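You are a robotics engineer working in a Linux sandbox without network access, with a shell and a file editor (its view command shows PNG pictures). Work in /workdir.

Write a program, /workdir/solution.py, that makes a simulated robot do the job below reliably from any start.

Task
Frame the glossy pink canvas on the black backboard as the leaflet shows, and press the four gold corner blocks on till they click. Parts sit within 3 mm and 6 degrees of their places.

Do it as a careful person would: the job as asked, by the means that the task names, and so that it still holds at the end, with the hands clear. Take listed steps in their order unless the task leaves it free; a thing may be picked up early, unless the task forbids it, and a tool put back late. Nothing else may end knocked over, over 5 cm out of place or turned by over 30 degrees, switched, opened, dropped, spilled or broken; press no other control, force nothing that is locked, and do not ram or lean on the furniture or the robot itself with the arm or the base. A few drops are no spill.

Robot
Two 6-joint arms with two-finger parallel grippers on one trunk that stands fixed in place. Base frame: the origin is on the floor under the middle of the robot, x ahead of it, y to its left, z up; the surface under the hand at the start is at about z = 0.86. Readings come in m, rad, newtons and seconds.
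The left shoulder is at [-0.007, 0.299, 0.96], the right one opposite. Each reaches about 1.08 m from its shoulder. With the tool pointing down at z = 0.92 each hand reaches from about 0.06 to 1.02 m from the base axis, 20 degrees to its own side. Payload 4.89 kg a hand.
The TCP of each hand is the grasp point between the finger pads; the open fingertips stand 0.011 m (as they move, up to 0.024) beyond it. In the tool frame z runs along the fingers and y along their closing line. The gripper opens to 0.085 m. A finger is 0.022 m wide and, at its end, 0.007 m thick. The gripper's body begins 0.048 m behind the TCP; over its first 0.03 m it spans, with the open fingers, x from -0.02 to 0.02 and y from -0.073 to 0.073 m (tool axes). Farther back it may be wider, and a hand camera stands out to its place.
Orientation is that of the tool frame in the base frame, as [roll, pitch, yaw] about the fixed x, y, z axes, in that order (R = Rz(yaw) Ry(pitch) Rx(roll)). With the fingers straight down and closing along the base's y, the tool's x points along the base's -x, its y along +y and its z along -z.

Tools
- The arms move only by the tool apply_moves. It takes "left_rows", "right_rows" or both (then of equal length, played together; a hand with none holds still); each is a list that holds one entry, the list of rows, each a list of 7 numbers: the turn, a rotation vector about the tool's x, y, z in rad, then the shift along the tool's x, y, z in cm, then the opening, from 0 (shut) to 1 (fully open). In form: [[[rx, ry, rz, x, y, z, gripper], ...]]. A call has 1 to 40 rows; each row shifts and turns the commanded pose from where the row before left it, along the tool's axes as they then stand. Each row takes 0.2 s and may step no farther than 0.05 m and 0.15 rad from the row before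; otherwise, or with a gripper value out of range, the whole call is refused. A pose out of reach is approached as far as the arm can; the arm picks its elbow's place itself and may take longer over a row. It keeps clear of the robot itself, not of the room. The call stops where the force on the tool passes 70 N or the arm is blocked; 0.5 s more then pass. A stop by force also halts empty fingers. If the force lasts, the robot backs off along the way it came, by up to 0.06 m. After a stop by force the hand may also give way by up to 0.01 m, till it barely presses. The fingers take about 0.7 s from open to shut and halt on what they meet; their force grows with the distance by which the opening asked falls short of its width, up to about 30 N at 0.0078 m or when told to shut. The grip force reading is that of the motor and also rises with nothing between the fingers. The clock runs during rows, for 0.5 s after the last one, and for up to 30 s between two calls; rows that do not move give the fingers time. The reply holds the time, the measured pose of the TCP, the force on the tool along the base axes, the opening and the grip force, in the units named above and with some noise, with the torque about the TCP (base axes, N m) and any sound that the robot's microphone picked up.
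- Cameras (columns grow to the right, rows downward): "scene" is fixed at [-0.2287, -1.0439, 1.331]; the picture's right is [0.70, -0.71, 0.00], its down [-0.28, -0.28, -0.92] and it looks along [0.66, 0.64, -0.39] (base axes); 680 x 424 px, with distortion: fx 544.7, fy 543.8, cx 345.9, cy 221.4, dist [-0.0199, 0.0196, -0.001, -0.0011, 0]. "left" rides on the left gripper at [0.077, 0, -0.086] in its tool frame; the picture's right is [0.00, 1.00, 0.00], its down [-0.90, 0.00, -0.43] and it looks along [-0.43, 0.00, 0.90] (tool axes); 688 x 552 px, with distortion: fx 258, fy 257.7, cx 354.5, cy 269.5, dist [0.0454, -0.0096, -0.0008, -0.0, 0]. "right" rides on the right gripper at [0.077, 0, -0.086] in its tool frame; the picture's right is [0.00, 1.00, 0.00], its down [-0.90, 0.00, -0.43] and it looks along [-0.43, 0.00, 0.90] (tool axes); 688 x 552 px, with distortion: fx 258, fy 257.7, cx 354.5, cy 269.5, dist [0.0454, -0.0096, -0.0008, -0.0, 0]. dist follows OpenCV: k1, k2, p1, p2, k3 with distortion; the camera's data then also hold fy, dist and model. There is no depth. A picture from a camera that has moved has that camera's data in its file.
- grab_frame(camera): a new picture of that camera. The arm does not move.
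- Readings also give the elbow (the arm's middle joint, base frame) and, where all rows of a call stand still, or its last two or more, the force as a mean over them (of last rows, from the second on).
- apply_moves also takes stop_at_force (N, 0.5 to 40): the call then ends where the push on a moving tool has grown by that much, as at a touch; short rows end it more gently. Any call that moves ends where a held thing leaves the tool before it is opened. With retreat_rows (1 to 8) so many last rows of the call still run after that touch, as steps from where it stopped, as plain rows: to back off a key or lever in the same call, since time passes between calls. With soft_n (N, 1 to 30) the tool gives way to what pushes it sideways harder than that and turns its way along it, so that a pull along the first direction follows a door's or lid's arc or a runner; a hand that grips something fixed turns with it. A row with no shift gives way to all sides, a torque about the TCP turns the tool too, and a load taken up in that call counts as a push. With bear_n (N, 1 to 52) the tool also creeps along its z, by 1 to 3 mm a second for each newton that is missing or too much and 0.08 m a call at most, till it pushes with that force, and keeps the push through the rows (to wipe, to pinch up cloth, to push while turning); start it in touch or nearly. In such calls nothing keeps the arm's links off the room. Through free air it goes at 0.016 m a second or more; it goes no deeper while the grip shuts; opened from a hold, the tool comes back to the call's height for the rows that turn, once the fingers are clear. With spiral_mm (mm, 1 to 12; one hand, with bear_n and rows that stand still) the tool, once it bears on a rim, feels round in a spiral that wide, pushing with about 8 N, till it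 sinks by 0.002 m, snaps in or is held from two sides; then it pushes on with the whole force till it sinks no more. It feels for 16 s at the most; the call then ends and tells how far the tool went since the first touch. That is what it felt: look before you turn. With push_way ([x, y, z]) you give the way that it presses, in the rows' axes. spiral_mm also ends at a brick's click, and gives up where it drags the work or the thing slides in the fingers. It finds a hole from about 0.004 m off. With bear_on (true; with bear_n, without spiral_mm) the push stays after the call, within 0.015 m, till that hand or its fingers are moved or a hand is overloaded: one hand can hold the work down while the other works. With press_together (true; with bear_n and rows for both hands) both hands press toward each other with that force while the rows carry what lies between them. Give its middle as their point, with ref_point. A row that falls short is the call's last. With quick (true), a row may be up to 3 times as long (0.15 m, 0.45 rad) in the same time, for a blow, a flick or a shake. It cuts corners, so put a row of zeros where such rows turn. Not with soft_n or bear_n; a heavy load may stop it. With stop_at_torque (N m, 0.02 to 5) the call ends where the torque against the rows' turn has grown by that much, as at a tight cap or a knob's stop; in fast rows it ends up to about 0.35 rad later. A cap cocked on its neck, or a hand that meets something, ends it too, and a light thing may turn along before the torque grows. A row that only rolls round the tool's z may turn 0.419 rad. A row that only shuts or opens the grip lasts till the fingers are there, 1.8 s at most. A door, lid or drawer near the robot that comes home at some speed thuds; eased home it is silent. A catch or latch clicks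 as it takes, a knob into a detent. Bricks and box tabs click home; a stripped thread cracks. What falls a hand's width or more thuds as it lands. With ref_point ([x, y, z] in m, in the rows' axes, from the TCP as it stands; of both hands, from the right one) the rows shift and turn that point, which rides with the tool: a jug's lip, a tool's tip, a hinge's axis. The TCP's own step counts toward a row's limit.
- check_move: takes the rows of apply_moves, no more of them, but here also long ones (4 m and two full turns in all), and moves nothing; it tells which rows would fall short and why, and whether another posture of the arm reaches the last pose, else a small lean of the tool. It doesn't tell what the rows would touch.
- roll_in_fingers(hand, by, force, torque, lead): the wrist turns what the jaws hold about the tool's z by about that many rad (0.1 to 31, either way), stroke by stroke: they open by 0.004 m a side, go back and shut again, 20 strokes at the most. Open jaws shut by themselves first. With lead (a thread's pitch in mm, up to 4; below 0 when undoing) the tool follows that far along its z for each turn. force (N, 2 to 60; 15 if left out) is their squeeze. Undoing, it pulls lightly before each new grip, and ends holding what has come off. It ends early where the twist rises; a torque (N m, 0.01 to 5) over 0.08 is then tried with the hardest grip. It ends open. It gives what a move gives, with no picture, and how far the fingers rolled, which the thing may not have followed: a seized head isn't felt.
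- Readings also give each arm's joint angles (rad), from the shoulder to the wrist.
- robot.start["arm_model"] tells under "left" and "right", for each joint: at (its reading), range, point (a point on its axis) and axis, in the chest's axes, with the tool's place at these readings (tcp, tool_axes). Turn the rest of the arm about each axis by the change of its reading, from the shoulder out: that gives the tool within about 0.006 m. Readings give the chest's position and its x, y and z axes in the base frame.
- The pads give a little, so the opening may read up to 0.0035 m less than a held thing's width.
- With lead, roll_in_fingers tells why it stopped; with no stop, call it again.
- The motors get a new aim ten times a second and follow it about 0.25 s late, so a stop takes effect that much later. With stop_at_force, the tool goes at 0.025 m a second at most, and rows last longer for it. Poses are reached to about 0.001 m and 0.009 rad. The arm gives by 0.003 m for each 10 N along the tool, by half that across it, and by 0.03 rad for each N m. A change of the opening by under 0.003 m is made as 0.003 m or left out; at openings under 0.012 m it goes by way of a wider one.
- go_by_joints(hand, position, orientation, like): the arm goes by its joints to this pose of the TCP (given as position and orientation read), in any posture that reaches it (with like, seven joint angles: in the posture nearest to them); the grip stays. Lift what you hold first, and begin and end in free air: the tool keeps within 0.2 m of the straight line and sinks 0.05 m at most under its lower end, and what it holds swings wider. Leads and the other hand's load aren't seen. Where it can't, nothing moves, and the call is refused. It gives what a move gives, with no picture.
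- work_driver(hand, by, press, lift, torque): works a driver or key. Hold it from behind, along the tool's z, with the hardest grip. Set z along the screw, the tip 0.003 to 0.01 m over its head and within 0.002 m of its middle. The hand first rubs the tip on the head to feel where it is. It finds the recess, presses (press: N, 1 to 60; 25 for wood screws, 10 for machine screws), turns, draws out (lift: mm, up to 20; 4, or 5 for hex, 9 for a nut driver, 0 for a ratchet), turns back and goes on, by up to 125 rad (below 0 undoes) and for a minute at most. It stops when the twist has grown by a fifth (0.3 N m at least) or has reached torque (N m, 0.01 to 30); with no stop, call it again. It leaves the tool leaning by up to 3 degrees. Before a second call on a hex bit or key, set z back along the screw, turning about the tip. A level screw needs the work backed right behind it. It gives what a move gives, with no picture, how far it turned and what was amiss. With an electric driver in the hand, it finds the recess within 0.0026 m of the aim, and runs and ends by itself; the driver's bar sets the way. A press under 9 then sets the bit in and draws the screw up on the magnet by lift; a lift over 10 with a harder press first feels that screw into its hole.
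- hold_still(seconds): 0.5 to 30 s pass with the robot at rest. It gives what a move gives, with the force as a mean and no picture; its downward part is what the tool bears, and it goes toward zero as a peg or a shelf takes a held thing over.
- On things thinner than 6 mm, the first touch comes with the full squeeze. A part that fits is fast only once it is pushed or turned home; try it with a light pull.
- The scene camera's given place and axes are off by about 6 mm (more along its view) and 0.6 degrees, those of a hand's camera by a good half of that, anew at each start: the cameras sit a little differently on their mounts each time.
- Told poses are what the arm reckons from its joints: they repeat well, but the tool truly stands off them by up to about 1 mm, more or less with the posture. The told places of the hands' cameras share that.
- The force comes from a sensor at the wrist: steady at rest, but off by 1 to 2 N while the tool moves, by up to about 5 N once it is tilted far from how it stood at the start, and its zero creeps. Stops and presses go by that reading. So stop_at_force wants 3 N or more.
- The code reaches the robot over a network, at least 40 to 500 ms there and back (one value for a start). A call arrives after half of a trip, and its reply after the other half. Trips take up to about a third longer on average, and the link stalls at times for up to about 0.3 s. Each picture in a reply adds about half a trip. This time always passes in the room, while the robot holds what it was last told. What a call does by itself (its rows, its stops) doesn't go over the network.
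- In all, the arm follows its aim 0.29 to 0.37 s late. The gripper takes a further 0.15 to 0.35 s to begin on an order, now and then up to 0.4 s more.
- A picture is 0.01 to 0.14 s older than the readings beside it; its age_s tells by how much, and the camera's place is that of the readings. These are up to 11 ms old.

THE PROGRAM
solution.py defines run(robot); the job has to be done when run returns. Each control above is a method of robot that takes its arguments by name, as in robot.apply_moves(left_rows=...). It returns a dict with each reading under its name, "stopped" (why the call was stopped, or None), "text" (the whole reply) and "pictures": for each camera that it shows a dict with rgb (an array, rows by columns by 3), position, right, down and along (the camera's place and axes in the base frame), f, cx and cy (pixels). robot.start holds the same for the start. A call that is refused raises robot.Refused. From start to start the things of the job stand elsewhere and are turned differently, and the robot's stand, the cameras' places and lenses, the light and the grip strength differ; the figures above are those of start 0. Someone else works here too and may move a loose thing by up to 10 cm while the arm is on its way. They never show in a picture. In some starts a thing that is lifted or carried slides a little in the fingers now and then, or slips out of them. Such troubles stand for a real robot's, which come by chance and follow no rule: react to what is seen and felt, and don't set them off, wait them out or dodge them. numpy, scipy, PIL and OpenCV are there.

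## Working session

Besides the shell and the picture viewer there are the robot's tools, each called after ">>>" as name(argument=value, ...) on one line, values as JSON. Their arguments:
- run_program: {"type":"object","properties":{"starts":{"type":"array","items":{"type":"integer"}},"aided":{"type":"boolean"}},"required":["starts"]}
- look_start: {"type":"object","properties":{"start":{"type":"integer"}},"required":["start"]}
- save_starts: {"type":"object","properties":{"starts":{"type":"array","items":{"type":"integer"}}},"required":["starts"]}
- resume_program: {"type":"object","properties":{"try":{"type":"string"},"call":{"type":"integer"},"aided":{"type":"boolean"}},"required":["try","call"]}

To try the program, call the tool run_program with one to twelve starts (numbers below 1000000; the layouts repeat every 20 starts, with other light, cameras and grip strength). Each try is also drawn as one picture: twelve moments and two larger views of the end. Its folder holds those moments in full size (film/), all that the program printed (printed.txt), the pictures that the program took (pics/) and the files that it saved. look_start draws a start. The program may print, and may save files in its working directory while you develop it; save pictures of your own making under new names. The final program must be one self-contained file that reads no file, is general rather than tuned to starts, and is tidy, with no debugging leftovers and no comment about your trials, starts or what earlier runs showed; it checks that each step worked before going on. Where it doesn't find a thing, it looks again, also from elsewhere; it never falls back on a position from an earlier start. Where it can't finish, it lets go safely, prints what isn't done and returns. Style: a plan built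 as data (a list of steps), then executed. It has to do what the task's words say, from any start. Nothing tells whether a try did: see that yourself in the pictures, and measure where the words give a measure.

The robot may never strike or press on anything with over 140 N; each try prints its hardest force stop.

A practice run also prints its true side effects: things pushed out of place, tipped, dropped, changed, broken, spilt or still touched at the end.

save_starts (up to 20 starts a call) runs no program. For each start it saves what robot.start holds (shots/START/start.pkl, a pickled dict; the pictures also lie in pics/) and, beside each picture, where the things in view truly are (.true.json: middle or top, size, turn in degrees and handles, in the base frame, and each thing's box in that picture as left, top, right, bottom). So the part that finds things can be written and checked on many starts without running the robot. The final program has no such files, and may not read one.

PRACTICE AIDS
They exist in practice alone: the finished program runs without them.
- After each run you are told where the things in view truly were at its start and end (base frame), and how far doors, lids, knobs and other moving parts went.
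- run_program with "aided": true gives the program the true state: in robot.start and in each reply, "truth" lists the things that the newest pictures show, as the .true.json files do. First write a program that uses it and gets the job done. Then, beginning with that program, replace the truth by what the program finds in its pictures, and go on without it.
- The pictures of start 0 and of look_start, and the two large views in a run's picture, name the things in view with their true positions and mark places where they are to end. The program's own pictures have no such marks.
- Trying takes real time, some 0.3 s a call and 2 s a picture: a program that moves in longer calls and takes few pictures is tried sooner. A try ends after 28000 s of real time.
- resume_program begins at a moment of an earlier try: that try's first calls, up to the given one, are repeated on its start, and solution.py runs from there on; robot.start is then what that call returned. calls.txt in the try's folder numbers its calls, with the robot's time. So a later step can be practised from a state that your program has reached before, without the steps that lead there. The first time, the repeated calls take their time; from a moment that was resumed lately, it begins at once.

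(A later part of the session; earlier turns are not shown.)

```bash
cd /workdir/dev; sed -n 1,420p p4_job.py
```

```text
# ---------------------------------------------------------------- parts, holds and seats

@dataclass(frozen=True, eq=False)
class Hold:
    """A way to grip a part, in its frame: the line along the pads, the way in, the fingertips' place, the width."""
    line: np.ndarray
    way: np.ndarray
    tips: np.ndarray
    width: float
    sets: bool
    reluctance: float = 0.0

    def tool(self, flip):
        line = self.line * flip
        return pose(self.tips - self.way * tip_reach(self.width), np.array([line, np.cross(self.way, line), self.way]).T)


@dataclass(frozen=True, eq=False)
class Kind:
    """A kind of part: its look, the ways it rests (pose, height of its top, turn that repeats it) and its holds."""
    name: str
    shape: Shape
    tint: Callable
    count: int
    rests: tuple
    doubt: tuple = (0.004, 0.004, 0.0007, 0.005, 0.005, 0.04)
    holds: tuple = ()


@dataclass(eq=False)
class Part:
    kind: Kind
    pose: np.ndarray

    @property
    def pivot(self):
        return pose(carry(self.pose, self.kind.shape.points.mean(0)))


@dataclass(frozen=True, eq=False)
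class Seat:
    """A part's place on the board: its pose, the turns that repeat it, the height of its pegs, the free side."""
    kind: Kind
    pose: np.ndarray
    turns: int
    peg: float
    outward: np.ndarray


BLOCK_LYING = pose(Z * 0.013, turn(Y * np.radians(84))) @ pose(-Z * 0.028)
CANVASES = Kind("canvas", CANVAS, pink, 1, ((pose(Z * STAND_HEIGHT), STAND_HEIGHT + CANVAS_HEIGHT, QUARTER),))
BARS = Kind("bar", BAR, brown, 4, ((ITSELF, BAR_HEIGHT, np.pi),),
            holds=tuple(Hold(X, -Z, np.array([x, 0, BAR_HEIGHT - 0.0105]), BAR_WIDTH, True, (x / 0.015) ** 2)
                        for x in (0, -0.015, 0.015, -0.03, 0.03)))
BLOCKS = Kind("corner block", BLOCK, gold, 4, ((BLOCK_LYING, 0.021, 2 * np.pi), (ITSELF, BLOCK_HEIGHT, QUARTER)),
              (0.004, 0.004, 0.002, 0.06, 0.06, 0.1),
              (*(Hold(Z, way, Z * z + way * 0.002, SHAFT, False, abs(z - 0.021) * 100)
                 for way in (X, Y, -X, -Y) for z in (0.021, 0.016, 0.011, 0.025)),
               *(Hold(line, -Z, Z * (SHAFT_LENGTH - 0.001), CAP, True) for line in (X, Y))))
HOLDERS = Kind("holder", HOLDER, pale, 1, ((ITSELF, 0.008, np.pi),))
STANDS = Kind("painting block", STAND, pale, 1, ((ITSELF, STAND_HEIGHT, QUARTER),))

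RISER = Seat(CANVASES, pose(Z * LEDGE), 4, RISER_TOP - LEDGE, np.zeros(3))
SIDES = {name: Seat(BARS, flat(PIN_RING * x, PIN_RING * y, BOARD_TOP, x * QUARTER), 2, DOWEL_TOP - BOARD_TOP, np.array([x, y, 0]))
         for name, x, y in (("left", 0, 1), ("far", 1, 0), ("near", -1, 0), ("right", 0, -1))}
CORNERS = {name: Seat(BLOCKS, flat(PIN_RING * x, PIN_RING * y, BOARD_TOP, 0), 4, PIN_TOP - BOARD_TOP, np.array([x, y, 0]))
           for name, x, y in (("near right", -1, -1), ("far right", 1, -1), ("far left", 1, 1), ("near left", -1, 1))}

HEADING_LIMIT = 2.1
CRUISE = TABLE + 0.072
IN_HAND_DOUBT, IN_HAND_SLIDE = (0.003, 0.0015, 0.002, 0.008, 0.03, 0.008), (0.03, 0, 0.01, 0, 0.5, 0)
BOARD_DOUBT, BOARD_SLIDE = (0.005, 0.005, 0.002, 0.008, 0.008, 0.03), (0.03, 0.03, 0, 0, 0, 0.12)
SEEN, BOARD_SEEN = 0.45, 0.65


def squared_to(frame, yaw=0.0):
    """The frame of a square thing, turned by quarter turns as near to that yaw as it gets."""
    return frame @ flat(0, 0, 0, wrapped(yaw_of(frame) - yaw, QUARTER) - (yaw_of(frame) - yaw))


def levelled(frame):
    return flat(*frame[:3, 3], yaw_of(frame))


def nearest_views(views, frame, count):
    seeing = [view for view in views if view.in_sight(frame[None, :3, 3])[0]] or views
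    return sorted(seeing, key=lambda view: gap(view.camera(), frame))[:count]


def grips(part):
    """The tool's poses that grip a resting part from above, each with its hold and a reluctance to use it."""
    for hold in part.kind.holds:
        if (part.pose[:3, :3] @ hold.way)[2] > -0.65:
            continue
        leans = (0,) if hold.sets else (0, -0.15, 0.15, -0.3, 0.3)
        for flip, tilt, lean in itertools.product((1, -1), (0, -0.2, 0.2, -0.4, 0.4), leans):
            line = part.pose[:3, :3] @ hold.line * flip
            heading = np.arctan2(line[1], line[0])
            if abs(heading) < HEADING_LIMIT and (hold.width != CAP or not tilt):
                axes = pointing(heading, np.arcsin(line[2]) + tilt, lean)
                tips = carry(part.pose, hold.tips) + Z * 0.011 * abs(tilt) * hold.sets
                reluctance = hold.reluctance + (tilt / 0.2) ** 2 + (lean / 0.12) ** 2 + (heading / 2) ** 2
                yield pose(tips - axes[:, 2] * tip_reach(hold.width), axes), hold, reluctance


def cradle(canvas, squeeze, depth, opening=0.045, tilt=0.22):
    """Both tools' poses with the fingers' edges at two sides of the canvas, that far past its lower edges."""
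    edge = pose((0.011, 0, max(depth, 0) - tip_reach(opening)))
    return {hand: canvas @ pose((0, side * (CANVAS_SIDE - squeeze) / 2, max(-depth, 0)), pointing(-side * QUARTER, tilt)) @ edge
            for hand, side in SIDE.items()}


# ---------------------------------------------------------------- the job

SURVEY = [{"left": pose((x, y, z), pointing(0, -0.08)), "right": pose((x, y - 0.6, z), pointing(0, -0.08))}
          for x, z, ys in ((0.47, 1.25, (0.09, 0.3, 0.51)), (0.61, 1.23, (0.51, 0.3, 0.09)), (0.75, 1.18, (0.09, 0.3, 0.51)))
          for y in ys]
PARKED = {hand: pose((0.36, side * 0.42, 1.18), pointing(0)) for hand, side in SIDE.items()}


class Job:
    def __init__(self, robot):
        self.arms = Arms(robot)
        self.board, self.clutter, self.calibrated = None, None, False
        self.filled, self.unsure, self.presses, self.clicked = [], None, [], set()
        self.loose, self.held = [], {}

    # ------------------------------------------------------------ knowing the table

    def assembly(self):
        """The board and the parts on it, with their poses in its frame."""
        return [(BOARD, ITSELF)] + [(seat.kind.shape, seat.pose) for seat in self.filled]

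    def lying_about(self, apart=None):
        carried = [part for part, _ in self.held.values()]
        return [(part.kind.shape, part.pose) for part in self.loose if part is not apart and part not in carried]

    def things(self, apart=None):
        """Shapes and poses of all that is known to stand on the table."""
        return [(shape, self.board @ place) for shape, place in self.assembly()] + self.lying_about(apart)

    def near(self, frame, apart=None):
        return [(shape, place) for shape, place in self.things(apart)
                if shape.distance(carry(inverse(place), frame[None, :3, 3])) < 0.12]

    def of_kind(self, kind):
        return [part for part in self.loose if part.kind is kind]

    def survey(self):
        """Looks the table over and finds the board, the loose parts and the clutter."""
        views = []
        for station in SURVEY:
            self.arms.move_both(station)
            views += [self.arms.look(hand) for hand in HANDS]
        self.arms.move_both(PARKED)
        if not self.calibrated:
            for hand in HANDS:
                learn_table_tone([view for view in views if view.hand == hand])
        self.loose = []
        self.find_board(views)
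        close_views = [] if self.calibrated else self.calibrate()
        if self.unsure:
            self.review(self.unsure, self.look_at_board())
        for kind in (CANVASES, BARS, BLOCKS, HOLDERS):
            self.find(kind, views)
        if self.of_kind(CANVASES):
            self.loose.append(Part(STANDS, at_height(levelled(self.of_kind(CANVASES)[0].pose), TABLE)))
        else:
            self.find(STANDS, views)
        self.clutter = Clutter(views + close_views, self.things())

    def find_board(self, views):
        spots = [] if self.filled else spot(views, BOARD, black, ITSELF, BOARD_TOP, QUARTER, 3)
        if self.filled or self.unsure:
            spots += spot(views, CANVAS, pink, RISER.pose, LEDGE + CANVAS_HEIGHT, QUARTER, 3)
        starts = [squared_to(at_height(frame, TABLE), 0 if self.board is None else yaw_of(self.board)) for frame, _ in spots]
        match = max((fit(nearest_views(views, frame, 5), self.assembly(), frame, CANVASES.doubt) for frame in starts),
                    key=lambda match: match.share)
        if self.calibrated and match.share < SEEN:
            raise Setback("the backboard is not to be seen")
        self.board = at_height(levelled(match.pose), TABLE)

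    def calibrate(self):
        """Learns from the bare board how each camera sits on its hand and how the two arms disagree."""
        arms, boards, all_views = self.arms, {}, []
        for hand, side in SIDE.items():
            views, above = [], pose((*self.board[:2, 3], 1.16), pointing(0))
            arms.move(hand, above)
            for heading, tilt, distance in ((side * 1.5, -0.15, 0.21), (0, 0.3, 0.24), (-side * 1.5, -0.15, 0.21)):
                arms.move(hand, eye_on(self.board[:3, 3] + Z * 0.02, distance, heading, tilt))
                views.append(arms.look(hand))
            arms.move(hand, above, PARKED[hand])
            arms.mount[hand][:] = 0
            boards[hand], share, _ = fit(views, self.assembly(), self.board, (0.005, 0.005, 0.003, 0.002, 0.002, 0.03),
                                         reaches=(14, 10, 7, 5, 3, 2, 2), mount=arms.mount[hand])
            if share < 0.75:
                arms.mount[hand][:] = 0
                raise Setback("the backboard is not where it was")
            all_views += views
        if gap(*boards.values()) > 0.006:
            raise Setback("the backboard has moved")
        middle = np.append(np.mean([board[:2, 3] for board in boards.values()], 0), TABLE)
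        for hand in HANDS:
            arms.bias[hand][:] = middle - boards[hand][:3, 3]
        self.board, self.calibrated = flat(*middle, np.mean([yaw_of(board) for board in boards.values()])), True
        return all_views

    def find(self, kind, views):
        """Adds the parts of a kind that the pictures show and that are not on the board yet."""
        wanted = kind.count - sum(seat.kind is kind for seat in self.filled)
        for rest, level, period in kind.rests:
            if len(self.of_kind(kind)) == wanted:
                break
            found = []
            for frame, score in spot(views, kind.shape, kind.tint, rest, level, period, 2 * kind.count + 2):
                part = Part(kind, frame)
                part.pose, share, _ = locate(nearest_views(views, part.pivot, 5), [(kind.shape, ITSELF)], frame,
                                             part.pivot, kind.doubt, self.near(frame))
                found.append((score * share, part))
            for merit, part in sorted(found, key=lambda item: -item[0]):
                skin = carry(part.pose, kind.shape.skin)
                overlap = max(np.mean(shape.distance(carry(inverse(place), skin)) < -0.003) for shape, place in self.things())
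                twin = any(gap(part.pivot, other.pivot) < 0.017 for other in self.of_kind(kind))
                if merit > 0.4 and overlap < 0.1 and not twin and len(self.of_kind(kind)) < wanted:
                    self.loose.append(part)

    def sight_board(self, views, hiding=()):
        """The board's pose as these pictures have it."""
        parts = [(shape, place) for shape, place in self.assembly() if shape is not CANVAS]
        others = [*hiding, *self.lying_about(), *([(CANVAS, self.board @ RISER.pose)] if self.filled else [])]
        match = fit(views, parts, self.board, BOARD_DOUBT, others, reaches=(12, 8, 6, 4, 3, 2, 2))
        if match.share < 0.8:
            match = locate(views, parts, match.pose, match.pose, BOARD_DOUBT, others, BOARD_SLIDE)
        if match.share < BOARD_SEEN:
            raise Setback("the backboard is not where it was")
        self.board = at_height(levelled(match.pose), TABLE)
        return match.pose

    def look_at_board(self):
        """Close pictures of the board from three sides."""
        views = []
        for hand, headings in (("left", (-1.2,)), ("right", (0, 1.2))):
            self.park(OTHER[hand])
            for heading in headings:
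                self.travel(hand, eye_on(self.board[:3, 3] + Z * 0.04, 0.24, heading, 0.25))
                views.append(self.arms.look(hand))
        return views

    def sits(self, seat, views):
        """Whether the pictures show a part in that seat."""
        shape, place = seat.kind.shape, self.board @ seat.pose
        others = [thing for thing in self.near(place) if thing[0] is not shape or gap(thing[1], place) > 0.02]
        match = locate(views, [(shape, ITSELF)], place, Part(seat.kind, place).pivot,
                       (0.002, 0.002, 0.003, 0.015, 0.015, 0.02), others)
        miss = inverse(self.sight_board(views, [(shape, match.pose)]) @ seat.pose) @ match.pose
        return match.share > SEEN and norm(miss[:2, 3]) < 0.003 and miss[2, 3] < 0.005 and norm(rotvec(miss)) < 0.08

    def review(self, seat, views):
        """Counts a seat as filled if the pictures show it so."""
        if self.sits(seat, views):
            self.filled.append(seat)
        self.unsure = None
        return seat in self.filled

    # ------------------------------------------------------------ moving among things

    def crowding(self, points, things):
        """How much the points crowd the table, the clutter and the given things; 0 with room all round."""
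        margin = np.interp(points[:, 2], (TABLE + 0.04, TABLE + 0.12), (0.008, 0.03))
        total = (np.clip(1 - self.clutter.distance(points) / margin, 0, 1) ** 2).sum()
        total += (ramp(points[:, 2], TABLE + 0.003, TABLE - 0.002) ** 2).sum()
        for shape, frame in things:
            local = carry(inverse(frame), points)
            close = ((local > shape.boxes[:, 0].min(0) - 0.004) & (local < shape.boxes[:, 1].max(0) + 0.004)).all(1)
            total += (ramp(shape.distance(local[close]), 0.004, -0.001) ** 2).sum()
        return total

    def bulk(self, hand):
        """Points on a hand and on what it holds, in the tool's frame."""
        points = hand_points(round(max(self.arms.opening(hand), self.arms.grip[hand]), 3))
        if hand in self.held:
            part, in_tool = self.held[hand]
            points = np.concatenate([points, carry(in_tool, part.kind.shape.skin)])
        return points[::3]

    def travel(self, hand, goal):
        """Goes up, over and down to the goal, no higher than it takes to pass clear of everything."""
        arms, here, points = self.arms, self.arms.pose(hand), self.bulk(hand)
        things = self.things() + [(gripper_shape(0.06), arms.pose(OTHER[hand]))]
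        lowest, routes = max(here[2, 3], goal[2, 3]), []
        if norm(here[:2, 3] - goal[:2, 3]) > 0.04:
            lowest = max(lowest, CRUISE - min((points @ end[2, :3]).min() for end in (here, goal)))
        points = np.concatenate([points, points[points[:, 2] > 0] + Z * 0.008])
        for height in np.arange(lowest, max(lowest, 1.2) + 0.01, 0.02):
            up, over = at_height(here, height), at_height(goal, height)
            for delay, turning in enumerate(([], [pose(over[:3, 3], up[:3, :3])], [pose(up[:3, 3], over[:3, :3])])):
                goals = [up, *turning, over, goal]
                crowding = sum(self.crowding(carry(frame, points), things) for frame in arms.path(hand, goals, 0.015)[1:-1])
                routes.append((crowding + 20 * (height - lowest) + 0.1 * delay, goals))
            if min(cost for cost, _ in routes) < 20 * (height + 0.02 - lowest):
                break
        arms.move(hand, *min(routes, key=lambda route: route[0])[1], step=0.025 if hand in self.held else 0.04)
        if gap(arms.pose(hand), goal) > 0.02:
            raise Setback(f"the {hand} hand does not reach its place")

    def park(self, hand):
        if gap(self.arms.pose(hand), PARKED[hand]) > 0.02:
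            self.travel(hand, PARKED[hand])

    # ------------------------------------------------------------ the canvas

    def lay_canvas(self):
        """Carries the canvas between both hands and lets it down on the riser."""
        if RISER in self.filled:
            return
        arms, part = self.arms, self.next_part(CANVASES)
        part.pose = squared_to(part.pose, yaw_of(self.board))
        things, points = self.things(part), hand_points(0.045)
        depth = min((0.005, 0.001, -0.004, -0.009), key=lambda depth: -200 * depth + sum(
            self.crowding(carry(tool, points), things) for tool in cradle(part.pose, -0.008, depth).values()))
        for hand, tool in cradle(part.pose, -0.02, depth).items():
            arms.grip[hand] = 0.045
            self.travel(hand, shifted(tool, Z * 0.07))
        views = [arms.look(hand) for hand in HANDS]
        self.sight(part, views)
        self.sight_board(views)
        arms.move_both(cradle(shifted(part.pose, Z * 0.035), -0.008, depth))
        if arms.move_both(cradle(part.pose, -0.008, depth), step=0.003, stop_at_force=5):
            raise Setback("something is in the way beside the canvas")
        grip = CanvasGrip(arms, part.pose, depth)
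        self.loose.remove(part)
        self.unsure = RISER
        try:
            grip.clamp()
            seat = self.board @ RISER.pose
            grip.go(at_height(part.pose, grip.HEIGHT), at_height(seat, grip.HEIGHT))
            for height in (0.016, 0.015, 0.015):
                views = [arms.look(hand) for hand in HANDS]
                canvas = grip.sight(views)
                goal = shifted(levelled(self.sight_board(views, [(CANVAS, canvas)]) @ RISER.pose), Z * height)
                if gap(goal, canvas) < 0.0015:
                    break
                grip.go(goal @ inverse(levelled(canvas)) @ grip.frame)
            grip.go(shifted(grip.frame, -Z * 0.013), feeling=True)
        except Setback:
            grip.put_back()
            raise
        finally:
            grip.release()
        if not self.review(RISER, [arms.look(hand) for hand in HANDS]):
            raise Setback("the canvas does not sit on the riser")

    # ------------------------------------------------------------ picking up

    def next_part(self, kind):
        if not self.of_kind(kind):
            raise Setback(f"no {kind.name} is to be seen")
        return min(self.of_kind(kind), key=lambda part: self.best_grip(part)[0] if kind.holds else 0)

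    def best_grip(self, part):
        """The grip that crowds the neighbours least: its cost, the tool's pose, the hold and the opening."""
        things, choices = self.near(part.pose, part), []
        for tool, hold, reluctance in grips(part):
            for spare, tightness in ((0.016, 0), (0.011, 1), (0.007, 3)):
                points = hand_points(hold.width + spare)
                points = np.concatenate([points, points[::3] - Z * 0.04])
                cost = reluctance + tightness + self.crowding(carry(tool, points), things)
                choices.append((cost, tool, hold, hold.width + spare))
        if not choices:
            raise Setback(f"the {part.kind.name} lies where it can't be gripped")
        return min(choices, key=lambda choice: choice[0])

    def sight(self, part, views):
        """Takes a resting part's pose from close pictures."""
        part.pose, share, _ = locate(views, [(part.kind.shape, ITSELF)], part.pose, part.pivot, part.kind.doubt,
                                     self.near(part.pose, part))
        if share < SEEN:
            raise Setback(f"the {part.kind.name} is not where it was")

    def pick(self, part):
        """Takes a part off the table, with the hand on its side of the board; gives the hand and the hold."""
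        arms = self.arms
        hand = "left" if part.pivot[1, 3] > self.board[1, 3] + (0.1 if part.kind is BARS else -0.05) else "right"
        self.park(OTHER[hand])
        _, tool, hold, arms.grip[hand] = self.best_grip(part)
        self.travel(hand, tool @ pose(-Z * 0.09))
        self.sight(part, [arms.look(hand)])
        _, tool, hold, arms.grip[hand] = self.best_grip(part)
        self.travel(hand, tool @ pose(-Z * 0.04))
        before = part.pose
        self.sight(part, [arms.look(hand)])
        tool = shifted(tool, (carry(part.pose, hold.tips) - carry(before, hold.tips)) * (1, 1, 0))
        arms.move(hand, tool @ pose(-Z * 0.03))
        if arms.feel(hand, tool) > 0.006:
            raise Setback(f"something is in the way at the {part.kind.name}")
        if arms.reading["stopped"]:
            arms.back_off(hand, 0.001)
        self.close_on(hand, part, hold, part.pose)
        arms.back_off(hand, 0.04)
        self.regard(hand)
        return hand, hold

    def close_on(self, hand, part, hold, frame):
        width = self.arms.set_grip(hand, 0)
        if abs(width - hold.width) > 0.003:
            self.arms.set_grip(hand, max(width, hold.width) + 0.01)
            raise Setback(f"the fingers did not close on the {part.kind.name}")
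        in_tool = inverse(self.arms.pose(hand)) @ frame
        line = in_tool[:3, :3] @ hold.line
        pitch = np.arctan2(-line[2], line[0])
        tips = carry(in_tool, hold.tips) * (1, 0, 1)
        axes = min((turn(Y * pitch) @ turn(X * k * QUARTER) @ hold.tool(1)[:3, :3].T for k in range(4)),
                   key=lambda axes: norm(rotvec(axes.T @ in_tool[:3, :3])))
        self.held[hand] = part, pose(tips - axes @ hold.tips, axes)

    def regard(self, hand, *more_views):
        """Sees how the part sits in the fingers; gives the picture and the part's pose."""
        part, in_tool = self.held[hand]
```

```bash
cd /workdir/dev; sed -n 420,710p p4_job.py
```

```text
        part, in_tool = self.held[hand]
        view = self.arms.look(hand)
        if self.arms.opening(hand) < 0.012:
            raise Setback(f"the {part.kind.name} has slipped out")
        frame, share, _ = locate([view, *more_views], [(part.kind.shape, ITSELF)], view.tool @ in_tool,
                                 view.tool @ pose(Z * 0.018), IN_HAND_DOUBT, self.near(view.tool), IN_HAND_SLIDE)
        if share < SEEN:
            raise Setback(f"the {part.kind.name} does not sit in the fingers as it should")
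        self.held[hand] = part, inverse(view.tool) @ frame
        return view, frame

    def hand_over(self, giver):
        """Passes the part to the other hand, which takes it by the hold that sets it; gives that hand."""
        arms, taker = self.arms, OTHER[giver]
        part, in_tool = self.held[giver]
        giving = inverse(in_tool)
        hold = min((hold for hold in part.kind.holds if hold.sets),
                   key=lambda hold: hold.reluctance + abs(hold.line @ giving[:3, 2]))
        down, across = unit(giving[:3, 2] + hold.way), unit(giving[:3, 2] - hold.way) * SIDE[giver]
        axes = np.array([np.cross(across, down), -across, -down])
        taking = min((hold.tool(flip) for flip in (1, -1)), key=lambda tool: (axes @ tool[:3, 0])[0])
        points = np.concatenate([carry(tool, hand_points(0.05)) for tool in (giving, taking)])
        places = [(self.board[:3, 3] + (x, y, z), 10 * abs(x) + 10 * abs(y - 0.2) + 30 * z)
                  for x in (0.02, -0.03, 0.07) for y in (0.2, 0.15, 0.25, 0) for z in (0.11, 0.14, 0.18)]
        shown = min(((pose(place - axes @ hold.tips, axes), cost) for place, cost in places),
                    key=lambda item: item[1] + self.crowding(carry(item[0], points), self.things()))[0]
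        self.travel(giver, shown @ giving)
        frame = self.regard(giver)[1]
        arms.grip[taker] = hold.width + 0.02
        self.travel(taker, frame @ taking @ pose(-Z * 0.1))
        arms.move(taker, frame @ taking @ pose(-Z * 0.035), step=0.02)
        view = arms.look(taker)
        frame, share, _ = locate([view], [(part.kind.shape, ITSELF)], self.regard(giver, view)[1],
                                 view.tool @ pose(Z * 0.055), (0.003, 0.003, 0.002, 0.015, 0.015, 0.015))
        if share < SEEN or arms.feel(taker, frame @ taking) > 0.004:
            raise Setback(f"the {taker} hand does not get at the {part.kind.name}")
        self.close_on(taker, part, hold, frame)
        del self.held[giver]
        arms.set_grip(giver, arms.opening(giver) + 0.022)
        arms.back_off(giver, 0.07)
        self.park(giver)
        return taker

    # ------------------------------------------------------------ setting in

    def set_part(self, seat):
        """Fetches a bar or a block and lets it down on the pegs of its seat."""
        if seat in self.filled:
            return
        arms, part = self.arms, self.next_part(seat.kind)
        hand, hold = self.pick(part)
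        if not hold.sets:
            hand = self.hand_over(hand)
        arms.snapped, self.unsure = False, seat
        self.insert(hand, seat)
        if arms.snapped:
            self.clicked.add(seat)
        self.let_go(hand, 0.011)
        arms.back_off(hand, 0.04)
        if not self.review(seat, [arms.look(hand)]):
            self.unsure = seat
            raise Setback(f"the {part.kind.name} does not sit in its place")

    def handiest_turn(self, hand, seat):
        """The seat's pose, turned to suit the wrist and the room, and so that the camera sees it from outside."""
        def cost(place):
            tool = self.board @ place @ inverse(self.held[hand][1])
            heading = abs(swing_and_heading(tool)[1])
            inside = tool[:3, 0] @ self.board[:3, :3] @ seat.outward < -0.5
            return heading + 100 * (heading > HEADING_LIMIT) + 2 * inside + self.crowding(carry(tool, hand_points(0.04)), [])

        return min((seat.pose @ flat(0, 0, 0, k * 2 * np.pi / seat.turns) for k in range(seat.turns)), key=cost)

    def aim(self, hand, place):
        """Looks at the held part and the board; gives the part's pose in its place's frame and the tool's goal."""
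        view, frame = self.regard(hand)
        goal = levelled(self.sight_board([view], [(self.held[hand][0].kind.shape, frame)]) @ place)
        return inverse(goal) @ frame, goal @ inverse(self.held[hand][1])

    def insert(self, hand, seat):
        arms, place, name = self.arms, self.handiest_turn(hand, seat), seat.kind.name
        high, low = Z * (BLOCK_HEIGHT + 0.012), Z * (seat.peg + 0.004)
        aside = self.board[:3, :3] @ seat.outward * 0.005
        self.travel(hand, shifted(self.board @ place @ inverse(self.held[hand][1]), high + aside))
        for spiral in (3, 4, 5):
            goal = self.aim(hand, place)[1]
            arms.move(hand, shifted(goal, high + aside), step=0.02)
            if arms.feel(hand, shifted(goal, low + aside)) > 0.004:
                raise Setback(f"something is in the {name}'s way")
            for _ in range(4):
                miss, goal = self.aim(hand, place)
                off, askew = norm(miss[:2, 3]), norm(rotvec(miss))
                if off > 0.012 or askew > 0.09:
                    break
                if off < 0.0009 and askew < 0.02:
                    break
                arms.feel(hand, shifted(goal, low))
            if off < 0.012 and askew < 0.09:
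                arms.feel(hand, shifted(goal, -Z * 0.003))
                if arms.pose(hand)[2, 3] - goal[2, 3] > seat.peg - 0.006:
                    arms.bear(hand, 12, spiral_mm=spiral)
                miss = self.aim(hand, place)[0]
                if norm(miss[:2, 3]) < 0.004 and miss[2, 3] < seat.peg - 0.005 and norm(rotvec(miss)) < 0.08:
                    return
            arms.move(hand, shifted(arms.pose(hand), low), step=0.004)
            arms.move(hand, shifted(arms.pose(hand), aside), shifted(arms.pose(hand), high - low + aside), step=0.01)
        raise Setback(f"the {name} does not go on")

    def let_go(self, hand, spare):
        self.loose.remove(self.held.pop(hand)[0])
        self.arms.set_grip(hand, self.arms.opening(hand) + spare)

    def press(self, seat):
        """Presses a corner block down with the shut fingers till it clicks."""
        if seat in self.clicked or self.presses.count(seat) == 2:
            return
        arms = self.arms
        hand = min(HANDS, key=lambda hand: gap(arms.pose(hand), self.board @ seat.pose))
        self.park(OTHER[hand])
        heading, arms.grip[hand] = swing_and_heading(arms.pose(hand))[1], 0

        def over_block(height):
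            return pose(carry(self.board @ seat.pose, Z * (BLOCK_HEIGHT + height + tip_reach(0))), pointing(heading))

        self.travel(hand, over_block(0.03))
        arms.set_grip(hand, 0)
        self.sight_board([arms.look(hand)])
        arms.snapped = False
        if arms.feel(hand, over_block(-0.003), 4) > 0.016:
            raise Setback("the corner block stands too high")
        for force in (24, 34, 45):
            if not arms.snapped:
                arms.bear(hand, force)
        self.presses.append(seat)
        if arms.snapped:
            self.clicked.add(seat)
        arms.back_off(hand, 0.06)
        if seat not in self.clicked:
            raise Setback("the corner block does not click")

    def inspect(self):
        """Looks the finished frame over; a seat that is not filled well has to be filled again."""
        views = self.look_at_board()
        amiss = [seat for seat in self.filled if not self.sits(seat, views)]
        if amiss:
            self.filled.remove(amiss[-1])
            self.unsure = amiss[-1]
            raise Setback(f"a {amiss[-1].kind.name} does not sit in its place")

    # ------------------------------------------------------------ clearing the hands

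    def put_down(self, hand):
        """Sets the held part down on free table, well away from the board, and lets go."""
        arms, (part, in_tool) = self.arms, self.held[hand]
        axis = max(np.concatenate([in_tool[:3, :3].T, -in_tool[:3, :3].T]), key=lambda axis: axis[2])
        upright = pose(axes=turn(np.cross(axis, Z)))
        skin = carry(upright @ in_tool, part.kind.shape.skin)
        room = np.concatenate([carry(upright, hand_points(0.06)), skin * (1.3, 2, 1) - Z * 0.006])
        tools = [pose((x, SIDE[hand] * y, TABLE + skin[:, 2].max()), pointing(heading))
                 for x in self.board[0, 3] + np.arange(0, 0.3, 0.04) for y in np.arange(-0.2, 0.45, 0.04) for heading in (0, 1.5)]
        tools.sort(key=lambda tool: self.crowding(carry(tool, room), self.things()) + 3 * gap(tool, arms.pose(hand))
                   + 60 * max(0, 0.26 - gap(tool, self.board)))
        for tool in tools[:21:10]:
            self.travel(hand, shifted(tool, Z * (CRUISE - TABLE)) @ upright)
            if arms.feel(hand, shifted(tool, -Z * 0.004) @ upright, 4) < 0.012:
                break
        self.let_go(hand, 0.016)

    def free_hands(self):
        """Lets go of everything safely and takes both hands away."""
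        arms = self.arms
        for hand in sorted(HANDS, key=lambda hand: hand in self.held):
            if hand in self.held and arms.opening(hand) > 0.012:
                self.put_down(hand)
            self.held.pop(hand, None)
            if gap(arms.pose(hand), PARKED[hand]) > 0.02:
                if arms.pose(hand)[2, 3] < 1.1:
                    arms.back_off(hand, 0.05)
                if self.clutter:
                    self.park(hand)
                else:
                    arms.move(hand, at_height(arms.pose(hand), 1.18), PARKED[hand])


class CanvasGrip:
    """The canvas clamped lightly between the finger edges of both hands."""
    PUSH, STIFFNESS, HEIGHT = 5.0, 900.0, TABLE + 0.06

    def __init__(self, arms, frame, depth):
        self.arms, self.frame, self.home, self.depth, self.squeeze = arms, frame, frame, depth, -0.008
        self.idle = 0.0
        arms.play({hand: [arms.pose(hand)] for hand in HANDS}, rest=3)
        self.idle = self.push()

    def push(self):
        return (self.arms.force("left") - self.arms.force("right")) @ self.frame[:3, 1] / 2 - self.idle

    def shift(self, frames, **options):
        tools = [cradle(frame, self.squeeze, self.depth) for frame in frames]
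        paths = {hand: [self.arms.pose(hand)] + [tool[hand] for tool in tools] for hand in HANDS}
        self.frame = frames[-1]
        return self.arms.play(paths, **options)

    def clamp(self):
        """Closes in till the push is right."""
        for _ in range(8):
            if abs(self.push() - self.PUSH) < 1:
                return
            if self.squeeze > 0.014:
                break
            self.squeeze += np.clip((self.PUSH - self.push()) / self.STIFFNESS, -0.002, 0.005)
            self.shift([self.frame], rest=3)
        raise Setback("the canvas is not between the hands")

    def go(self, *goals, feeling=False):
        """Carries the canvas slowly through the goals, minding the push on the way."""
        for goal in goals:
            start, change = self.frame, inverse(self.frame) @ goal
            count = int(max(gap(start, goal) / 0.004, norm(rotvec(change)) / 0.02)) + 1
            frames = [start @ pose(change[:3, 3] * t, turn(rotvec(change) * t)) for t in np.arange(1, count + 1) / count]
            if feeling:
                self.shift(frames, stop_at_force=5)
                return
            for first in range(0, count, 15):
                self.shift(frames[first:first + 15], rest=3)
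                self.clamp()

    def sight(self, views):
        """The canvas's pose; it gives a little between the hands."""
        shapes = [Shape([slab(CANVAS_SIDE, CANVAS_SIDE - give, 0, CANVAS_HEIGHT)]) for give in np.arange(0, 0.011, 0.002)]
        match = max((fit(views, [(shape, ITSELF)], self.frame, (0.003, 0.003, 0.002, 0.02, 0.02, 0.02)) for shape in shapes),
                    key=lambda match: match.share)
        if match.share < SEEN:
            raise Setback("the canvas has slipped")
        return match.pose

    def put_back(self):
        if self.push() > 2:
            self.go(at_height(self.frame, self.HEIGHT), at_height(self.home, self.HEIGHT))
            self.go(self.home, feeling=True)

    def release(self):
        for shift in (lambda side: self.frame[:3, 1] * side * (0.006 + max(self.squeeze, 0) / 2), lambda side: Z * 0.07):
            self.arms.move_both({hand: shifted(self.arms.pose(hand), shift(side)) for hand, side in SIDE.items()}, step=0.01)


# ---------------------------------------------------------------- the plan

class Step(NamedTuple):
    """A step of the plan; one whose work is done already does nothing."""
    words: str
    action: Callable
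    arguments: tuple = ()


PLAN = [Step("clear the hands", Job.free_hands),
        Step("find the parts", Job.survey),
        Step("lay the canvas on the riser", Job.lay_canvas),
        *(Step(f"set the {name} bar", Job.set_part, (seat,)) for name, seat in SIDES.items()),
        *(Step(f"{verb} the {name} block", action, (seat,))
          for name, seat in CORNERS.items() for verb, action in (("set", Job.set_part), ("press", Job.press))),
        Step("check the frame", Job.inspect),
        Step("take the hands away", Job.free_hands)]
TRIES_PER_STEP = 4


def execute(job, plan):
    """Runs the steps in order; gives the one that met with a setback, if any."""
    for step in plan:
        try:
            step.action(job, *step.arguments)
        except Setback as setback:
            print(f"Setback while trying to {step.words}: {setback}.")
            return step
    return None


def run(robot):
    job, failures = Job(robot), []
    while (step := execute(job, PLAN)) and failures.count(step) < TRIES_PER_STEP - 1:
        failures.append(step)
    if step:
        execute(job, PLAN[-1:])
        print("Not done:", "; ".join(later.words for later in PLAN[PLAN.index(step):-1]))
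    elif len(job.clicked) < len(CORNERS):
        print("Not done: no click was heard at", ", ".join(name for name, seat in CORNERS.items() if seat not in job.clicked))
    else:
        print("The canvas is framed and the four corner blocks have clicked.")
```

```bash
cd /workdir/dev; cat p2_vision.py; cat p2b_find.py
```

```text
# ---------------------------------------------------------------- pictures

MOUNT_DOUBT = (0.004, 0.004, 0.004, 0.006, 0.006, 0.006)


class View:
    """A picture of a hand's camera, with the grippers that may stand in it."""

    def __init__(self, picture, hand, arms):
        self.hand, self.mount, self.table_tone = hand, arms.mount[hand], arms.table_tone[hand]
        self.image = cv2.GaussianBlur(picture["rgb"].astype(np.float32), (0, 0), 0.8)
        self.told = pose(picture["position"], np.array([picture["right"], picture["down"], picture["along"]]).T)
        self.bias = arms.bias[hand]
        self.focal = np.array([picture["f"], picture.get("fy", picture["f"])])
        self.middle = np.array([picture["cx"], picture["cy"]])
        self.dist = np.array(picture.get("dist", np.zeros(5)))
        self.tool = arms.pose(hand)
        self.grippers = [(gripper_shape(arms.opening(h)), arms.pose(h)) for h in HANDS]
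        self.grain = max(1.0, float(np.median(norm(self.image[:, 2:] - self.image[:, :-2]))) / 2)

    def tones(self):
        """Brightness, green over red and blue over red, as logarithms and against the table's."""
        logs = np.log(self.image + 4)
        logs[..., 1:] -= logs[..., :1]
        return logs - self.table_tone

    @cached_property
    def unblocked(self):
        """Which pixels look past the grippers."""
        rows, columns = self.image.shape[:2]
        pixels = np.stack(np.meshgrid(np.arange(1.5, columns, 4), np.arange(1.5, rows, 4)), -1)
        rays = np.dstack([(pixels - self.middle) / self.focal, np.ones(pixels.shape[:2])]).reshape(-1, 3)
        free = self.unhidden(carry(self.camera(), rays * 0.25), margin=0.002)
        return cv2.resize(free.reshape(pixels.shape[:2]).astype(np.float32), (columns, rows))

    def camera(self, mount=None):
        return shifted(nudged(self.told, self.mount if mount is None else mount), self.bias)

    def project(self, points, mount=None):
        seen = carry(inverse(self.camera(mount)), points)
        depth = np.maximum(seen[..., 2], 1e-3)
        x, y = np.clip(seen[..., 0] / depth, -2, 2), np.clip(seen[..., 1] / depth, -2, 2)
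        k1, k2, p1, p2, k3 = self.dist
        r = x * x + y * y
        bend = 1 + r * (k1 + r * (k2 + r * k3))
        return np.stack([x * bend + 2 * p1 * x * y + p2 * (r + 2 * x * x),
                         y * bend + 2 * p2 * x * y + p1 * (r + 2 * y * y)], -1) * self.focal + self.middle

    def inside(self, pixels, border=4):
        return ((pixels > border) & (pixels < np.array(self.image.shape[1::-1]) - 1 - border)).all(-1)

    def sample(self, pixels, image=None):
        """The picture's values at an array of pixels of shape (rows, columns, 2)."""
        return cv2.remap(self.image if image is None else image, pixels.astype(np.float32), None,
                         cv2.INTER_LINEAR, borderMode=cv2.BORDER_REPLICATE)

    def unhidden(self, points, others=(), margin=0.0012):
        eye, free = self.camera()[:3, 3], np.ones(len(points), bool)
        for shape, frame in [*self.grippers, *others]:
            back = inverse(frame)
            free &= ~shape.hides(carry(back, points), carry(back, eye), margin)
        return free

    def in_sight(self, points, others=()):
        return self.inside(self.project(points)) & self.unhidden(points, others)

    def edges(self, shape, frame, others=()):
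        """The shape's visible edge points: their numbers, pixels, and normals in the picture."""
        eye = carry(inverse(frame), self.camera()[:3, 3])
        sight = eye - shape.points
        facing = np.einsum("nkj,nj->nk", shape.faces, sight) / norm(sight)[:, None]
        breadth = facing * shape.widths / norm(sight)[:, None] * self.focal[0]
        outline = facing.min(1) < 0
        clear = (facing.max(1) > 0) & (outline | (breadth.min(1) > 3))
        index = np.flatnonzero(clear & ~shape.hides(shape.points, eye, -1e-4))
        index = index[self.in_sight(carry(frame, shape.points[index]), others)]
        pixels = self.project(carry(frame, shape.points[index]))
        run = self.project(carry(frame, shape.points[index] + 1e-3 * shape.along[index])) - pixels
        keep = norm(run) > 0.2 * self.focal[0] * 1e-3 / norm(sight[index])
        return index[keep], pixels[keep], run[keep, ::-1] * (-1, 1) / norm(run[keep])[:, None]

    def seek(self, pixels, normals, reach):
        """The strongest nearby edge across each normal: its offset in pixels and how surely it is one."""
        if not len(pixels):
            return np.zeros(0), np.zeros(0)
        steps = np.arange(-reach - 1, reach + 1.01, 0.5)
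        line = pixels[:, None] + normals[:, None] * steps[:, None]
        side = normals[:, None, ::-1] * (-1.5, 1.5)
        before, after = self.sample(line - side), self.sample(line + side)
        profile = (before + self.sample(line) + after) / 3
        slope, steps = norm(profile[:, 2:] - profile[:, :-2]), steps[2:-2]
        left, middle, right = slope[:, :-2], slope[:, 1:-1], slope[:, 2:]
        askew = norm(after - before)[:, 2:-2] / 3 / np.maximum(middle, 1e-3)
        sure = ramp(middle / self.grain, 1.5, 3.5) * ramp(askew, 0.5, 0.2) * (middle >= np.maximum(left, right))
        best = np.arange(len(pixels)), (sure * np.sqrt(middle) * np.exp(-0.5 * (steps / reach) ** 2)).argmax(1)
        fine = (left[best] - right[best]) / np.minimum(left[best] - 2 * middle[best] + right[best], -1e-6) / 4
        return steps[best[1]] + np.clip(fine, -0.5, 0.5), sure[best]


class Match(NamedTuple):
    """A fitted pose, the share of its edge points that the pictures bear out, and their number."""
    pose: np.ndarray
    share: float
    points: int

    @property
    def support(self):
        return self.points * (self.share - 0.33)


def fit(views, parts, start, spread, others=(), reaches=(8, 6, 4, 3, 2, 2), mount=None):
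    """Moves a frame till the edges of its parts lie on the pictures' edges.

    parts lists (shape, pose in the frame); spread is the doubt about the frame along and about its own axes.
    With a mount, that of the views' camera is fitted too, in place.
    """
    spread = np.array([*spread, *(MOUNT_DOUBT if mount is not None else ())], float)
    state = np.zeros(len(spread))
    if mount is not None:
        state[6:] = mount
    for reach in reaches:
        frame, found = nudged(start, state[:6]), []
        for view in views:
            points, aims, normals, weights = [], [], [], []
            for k, (shape, seat) in enumerate(parts):
                rest = [(s, frame @ p) for n, (s, p) in enumerate(parts) if n != k]
                index, pixels, normal = view.edges(shape, frame @ seat, [*others, *rest])
                offset, sure = view.seek(pixels, normal, reach)
                points.append(carry(seat, shape.points[index]))
                aims.append(pixels + normal * offset[:, None])
                normals.append(normal)
                weights.append(sure)
            found.append([np.concatenate(item) for item in (points, aims, normals, weights)])
        weight = np.concatenate([item[3] for item in found])
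        if len(weight) < 12:
            return Match(start, 0.0, 12)

        def misses(s):
            moved, camera = nudged(start, s[:6]), s[6:] if mount is not None else None
            return np.concatenate([((view.project(carry(moved, p), camera) - aim) * n).sum(1)
                                   for view, (p, aim, n, _) in zip(views, found)])

        miss = misses(state)
        slopes = np.array([(misses(state + step) - miss) * 1e3 for step in np.diag(spread * 1e-3)]).T
        step = np.zeros(len(state))
        for _ in range(6):
            trust = weight / (1 + ((miss + slopes @ step) / (reach / 4)) ** 2) * min(1.0, (2 / reach) ** 2)
            step = -np.linalg.solve(slopes.T @ (slopes * trust[:, None]) + np.eye(len(state)),
                                    slopes.T @ (miss * trust) + state / spread)
        state += step * spread
        if mount is not None:
            mount[:] = state[6:]
    return Match(nudged(start, state[:6]), np.mean(weight * np.exp(-0.5 * (miss + slopes @ step) ** 2)), len(weight))


def locate(views, parts, frame, pivot, doubt, others=(), wide=None):
    """Fits a frame whose doubt is given in the pivot's axes; with wide, it also tries poses that far off."""
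    offset = inverse(pivot) @ frame
    parts = [(shape, offset @ seat) for shape, seat in parts]

    def promise(start):
        total = 0.0
        for view, (shape, seat) in itertools.product(views, parts):
            miss, sure = view.seek(*view.edges(shape, start @ seat, others)[1:], 5)
            total += np.sum(sure * np.exp(-0.5 * (miss / 3) ** 2) - 0.4)
        return total

    best = fit(views, parts, pivot, doubt, others)
    if wide is not None:
        changes = np.random.default_rng(0).triangular(-1, 0, 1, (800 // len(views) // len(parts), 6)) * wide
        starts = sorted((nudged(pivot, change) for change in changes), key=promise)[-10:]
        rival = max((fit(views, parts, start, np.maximum(doubt, np.array(wide) / 6), others) for start in starts),
                    key=lambda match: match.support)
        if rival.support > 1.1 * best.support + 2:
            best = rival
    return best._replace(pose=best.pose @ offset)


# ---------------------------------------------------------------- finding things

WORKTOP = np.array([[0.2, -0.66], [0.92, 0.66]])
CELL = 0.002


def gold(tones):
    glare = ramp(tones[..., 0], 0, 0.08) * ramp(tones[..., 1], 0.05, 0.12) * ramp(tones[..., 2], 0.8, 0.6)
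    return np.maximum(ramp(tones[..., 2], -0.05, -0.4), glare)


def brown(tones):
    return ramp(tones[..., 1], -0.02, -0.08) * ramp(tones[..., 2], 0.6, 0.4)


def pink(tones):
    return ramp(tones[..., 2], 0.15, 0.4) * ramp(tones[..., 0], -0.9, -0.6)


def black(tones):
    return ramp(tones[..., 0], -0.4, -0.8)


def pale(tones):
    return ramp(tones[..., 2], 0.1, 0.3) * ramp(tones[..., 2], 0.7, 0.55) * ramp(tones[..., 0], -0.6, -0.3)


def grid(area, step, *heights):
    axes = [np.arange(low, high, step) for low, high in np.transpose(area)]
    return np.stack(np.meshgrid(*axes, *heights, indexing="ij"), -1).astype(np.float32)


def learn_table_tone(views):
    """Takes the commonest colour on the worktop as the table's, for the camera of these views."""
    points = grid(((0.45, -0.5), (0.75, 0.5)), 0.012, [TABLE]).reshape(1, -1, 3)
    tones = np.concatenate([view.sample(view.project(points), view.tones())[0, view.in_sight(points[0])]
                            for view in views])
    alike = norm((tones[:, None, 1:] - tones[::len(tones) // 100, 1:]) / (0.03, 0.1)) < 1
    views[0].table_tone += np.median(tones[alike[:, alike.sum(0).argmax()]], 0)


def plan_view(views, area, height, tint):
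    """The pictures laid over each other on a level plane: the edges by their direction, and the tint."""
    points = grid(area, CELL, [height])[:, :, 0]
    total, weights = 0, 0.05
    for view in views:
        pixels, sight = view.project(points), view.camera()[:3, 3] - points
        weight = view.sample(pixels, view.unblocked) * view.inside(pixels) * (sight[..., 2] / norm(sight)) ** 3
        tones = view.sample(pixels, view.tones())
        slope = np.gradient(tones, axis=0) + 1j * np.gradient(tones, axis=1)
        slope *= (1, 1.5, 0.6)
        edge = (slope ** 2).sum(-1) / ((abs(slope) ** 2).sum(-1) + 0.05 ** 2)
        total, weights = total + weight[..., None] * np.dstack([edge.real, edge.imag, tint(tones)]), weights + weight
    return (total / weights[..., None]).astype(np.float32)


def stencil(shape, rest, level, yaw):
    """What a plan view shows of the shape's section just under that level."""
    half = round(norm(carry(rest, shape.points)[:, :2]).max() / CELL) + 6
    points = grid(np.outer((-half, half + 0.5), (CELL, CELL)), CELL, [level - 0.004])[:, :, 0]
    local = carry(inverse(flat(0, 0, 0, yaw) @ rest), points.reshape(-1, 3))
    inside = (shape.distance(local) < 0).reshape(points.shape[:2]).astype(np.float32)
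    soft = cv2.GaussianBlur(inside, (0, 0), 0.8)
    edge = (np.gradient(soft, axis=0) + 1j * np.gradient(soft, axis=1)) ** 2
    rim = cv2.dilate(inside, np.ones((9, 9))) - inside
    edge /= abs(edge).sum()
    return np.dstack([edge.real, edge.imag, inside / inside.sum() - 0.7 * rim / rim.sum()]).astype(np.float32)


def spot(views, shape, tint, rest, level, period, count, area=WORKTOP):
    """The likeliest poses of a shape that rests on the table as given, with their scores."""
    plan = plan_view(views, area, TABLE + level, tint)
    yaws = np.arange(0, period - 1e-6, period / round(period * np.abs(shape.boxes).max() / 0.005))
    scores = []
    for yaw in yaws:
        kernel = stencil(shape, rest, level, yaw)
        border = [len(kernel) // 2] * 4
        scores.append(cv2.matchTemplate(cv2.copyMakeBorder(plan, *border, cv2.BORDER_CONSTANT), kernel, cv2.TM_CCORR))
    best, which = np.max(scores, 0), np.argmax(scores, 0)
    peaks = np.argwhere(best == ndimage.maximum_filter(best, 15))
    peaks = sorted(map(tuple, peaks), key=lambda peak: -best[peak])[:count]
    return [(flat(*(area[0] + np.array(peak) * CELL), TABLE, yaws[which[peak]]) @ rest, best[peak]) for peak in peaks]


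class Clutter:
    """Whatever stands tall on the table: the space through which the pictures show neither table nor parts."""
    STEP, FOOT = 0.006, TABLE + 0.045

    def __init__(self, views, known):
        voxels = grid(WORKTOP, self.STEP, np.arange(self.FOOT, TABLE + 0.3, self.STEP))
        points = voxels.reshape(len(voxels), -1, 3)
        floor = plan_view(views, WORKTOP, TABLE, lambda tones: (abs(tones) < (0.35, 0.1, 0.25)).all(-1))[..., 2]
        front = WORKTOP[0, 0] + CELL * np.argmax(floor.mean(1) > 0.25) + 0.03
        seen = filled = 0
        for view in views:
            eye, pixels = view.camera()[:3, 3], view.project(points)
            landing = eye[0] + (points[..., 0] - eye[0]) * (eye[2] - TABLE) / np.maximum(eye[2] - points[..., 2], 1e-3)
            sees = (view.sample(pixels, view.unblocked) > 0.99) & view.inside(pixels) & (landing > front)
            seen, filled = seen + sees, filled + sees * view.sample(pixels, self.foreign(view, known))
        labels = ndimage.label(((filled >= 0.8 * seen) & (seen >= 2)).reshape(voxels.shape[:3]))[0]
        self.standing = np.isin(labels, labels[..., 0]) & (labels > 0)
        self.room = ndimage.distance_transform_edt(~self.standing) * self.STEP

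    @staticmethod
    def foreign(view, known):
        tones = view.tones()
        tabletop = (abs(tones) < (0.8, 0.16, 0.42)).all(-1)
        around = ndimage.median_filter((tones * tabletop[..., None])[::10, ::10], (11, 11, 1))
        against = tones - cv2.resize(around, tones.shape[1::-1])
        mask = (tones[..., 0] < -0.8) | (abs(against[..., 1]) > 0.07) | (against[..., 2] > 0.13)
        mask = cv2.morphologyEx(mask.astype(np.uint8), cv2.MORPH_OPEN, np.ones((2, 2)))
        for shape, frame in known:
            for box in shape.boxes + [[-0.004], [0.004]]:
                corners = carry(frame, np.array(list(itertools.product(*box.T))))
                cv2.fillConvexPoly(mask, cv2.convexHull(view.project(corners).astype(np.int32)), 0)
        return cv2.dilate(mask, np.ones((7, 7))).astype(np.float32)

    def distance(self, points):
        cells = (points - (*WORKTOP[0], self.FOOT)) / self.STEP
        within = np.clip(cells, 0, np.array(self.room.shape) - 1)
        return np.hypot(ndimage.map_coordinates(self.room, within.T, order=1), norm(cells - within) * self.STEP)
```

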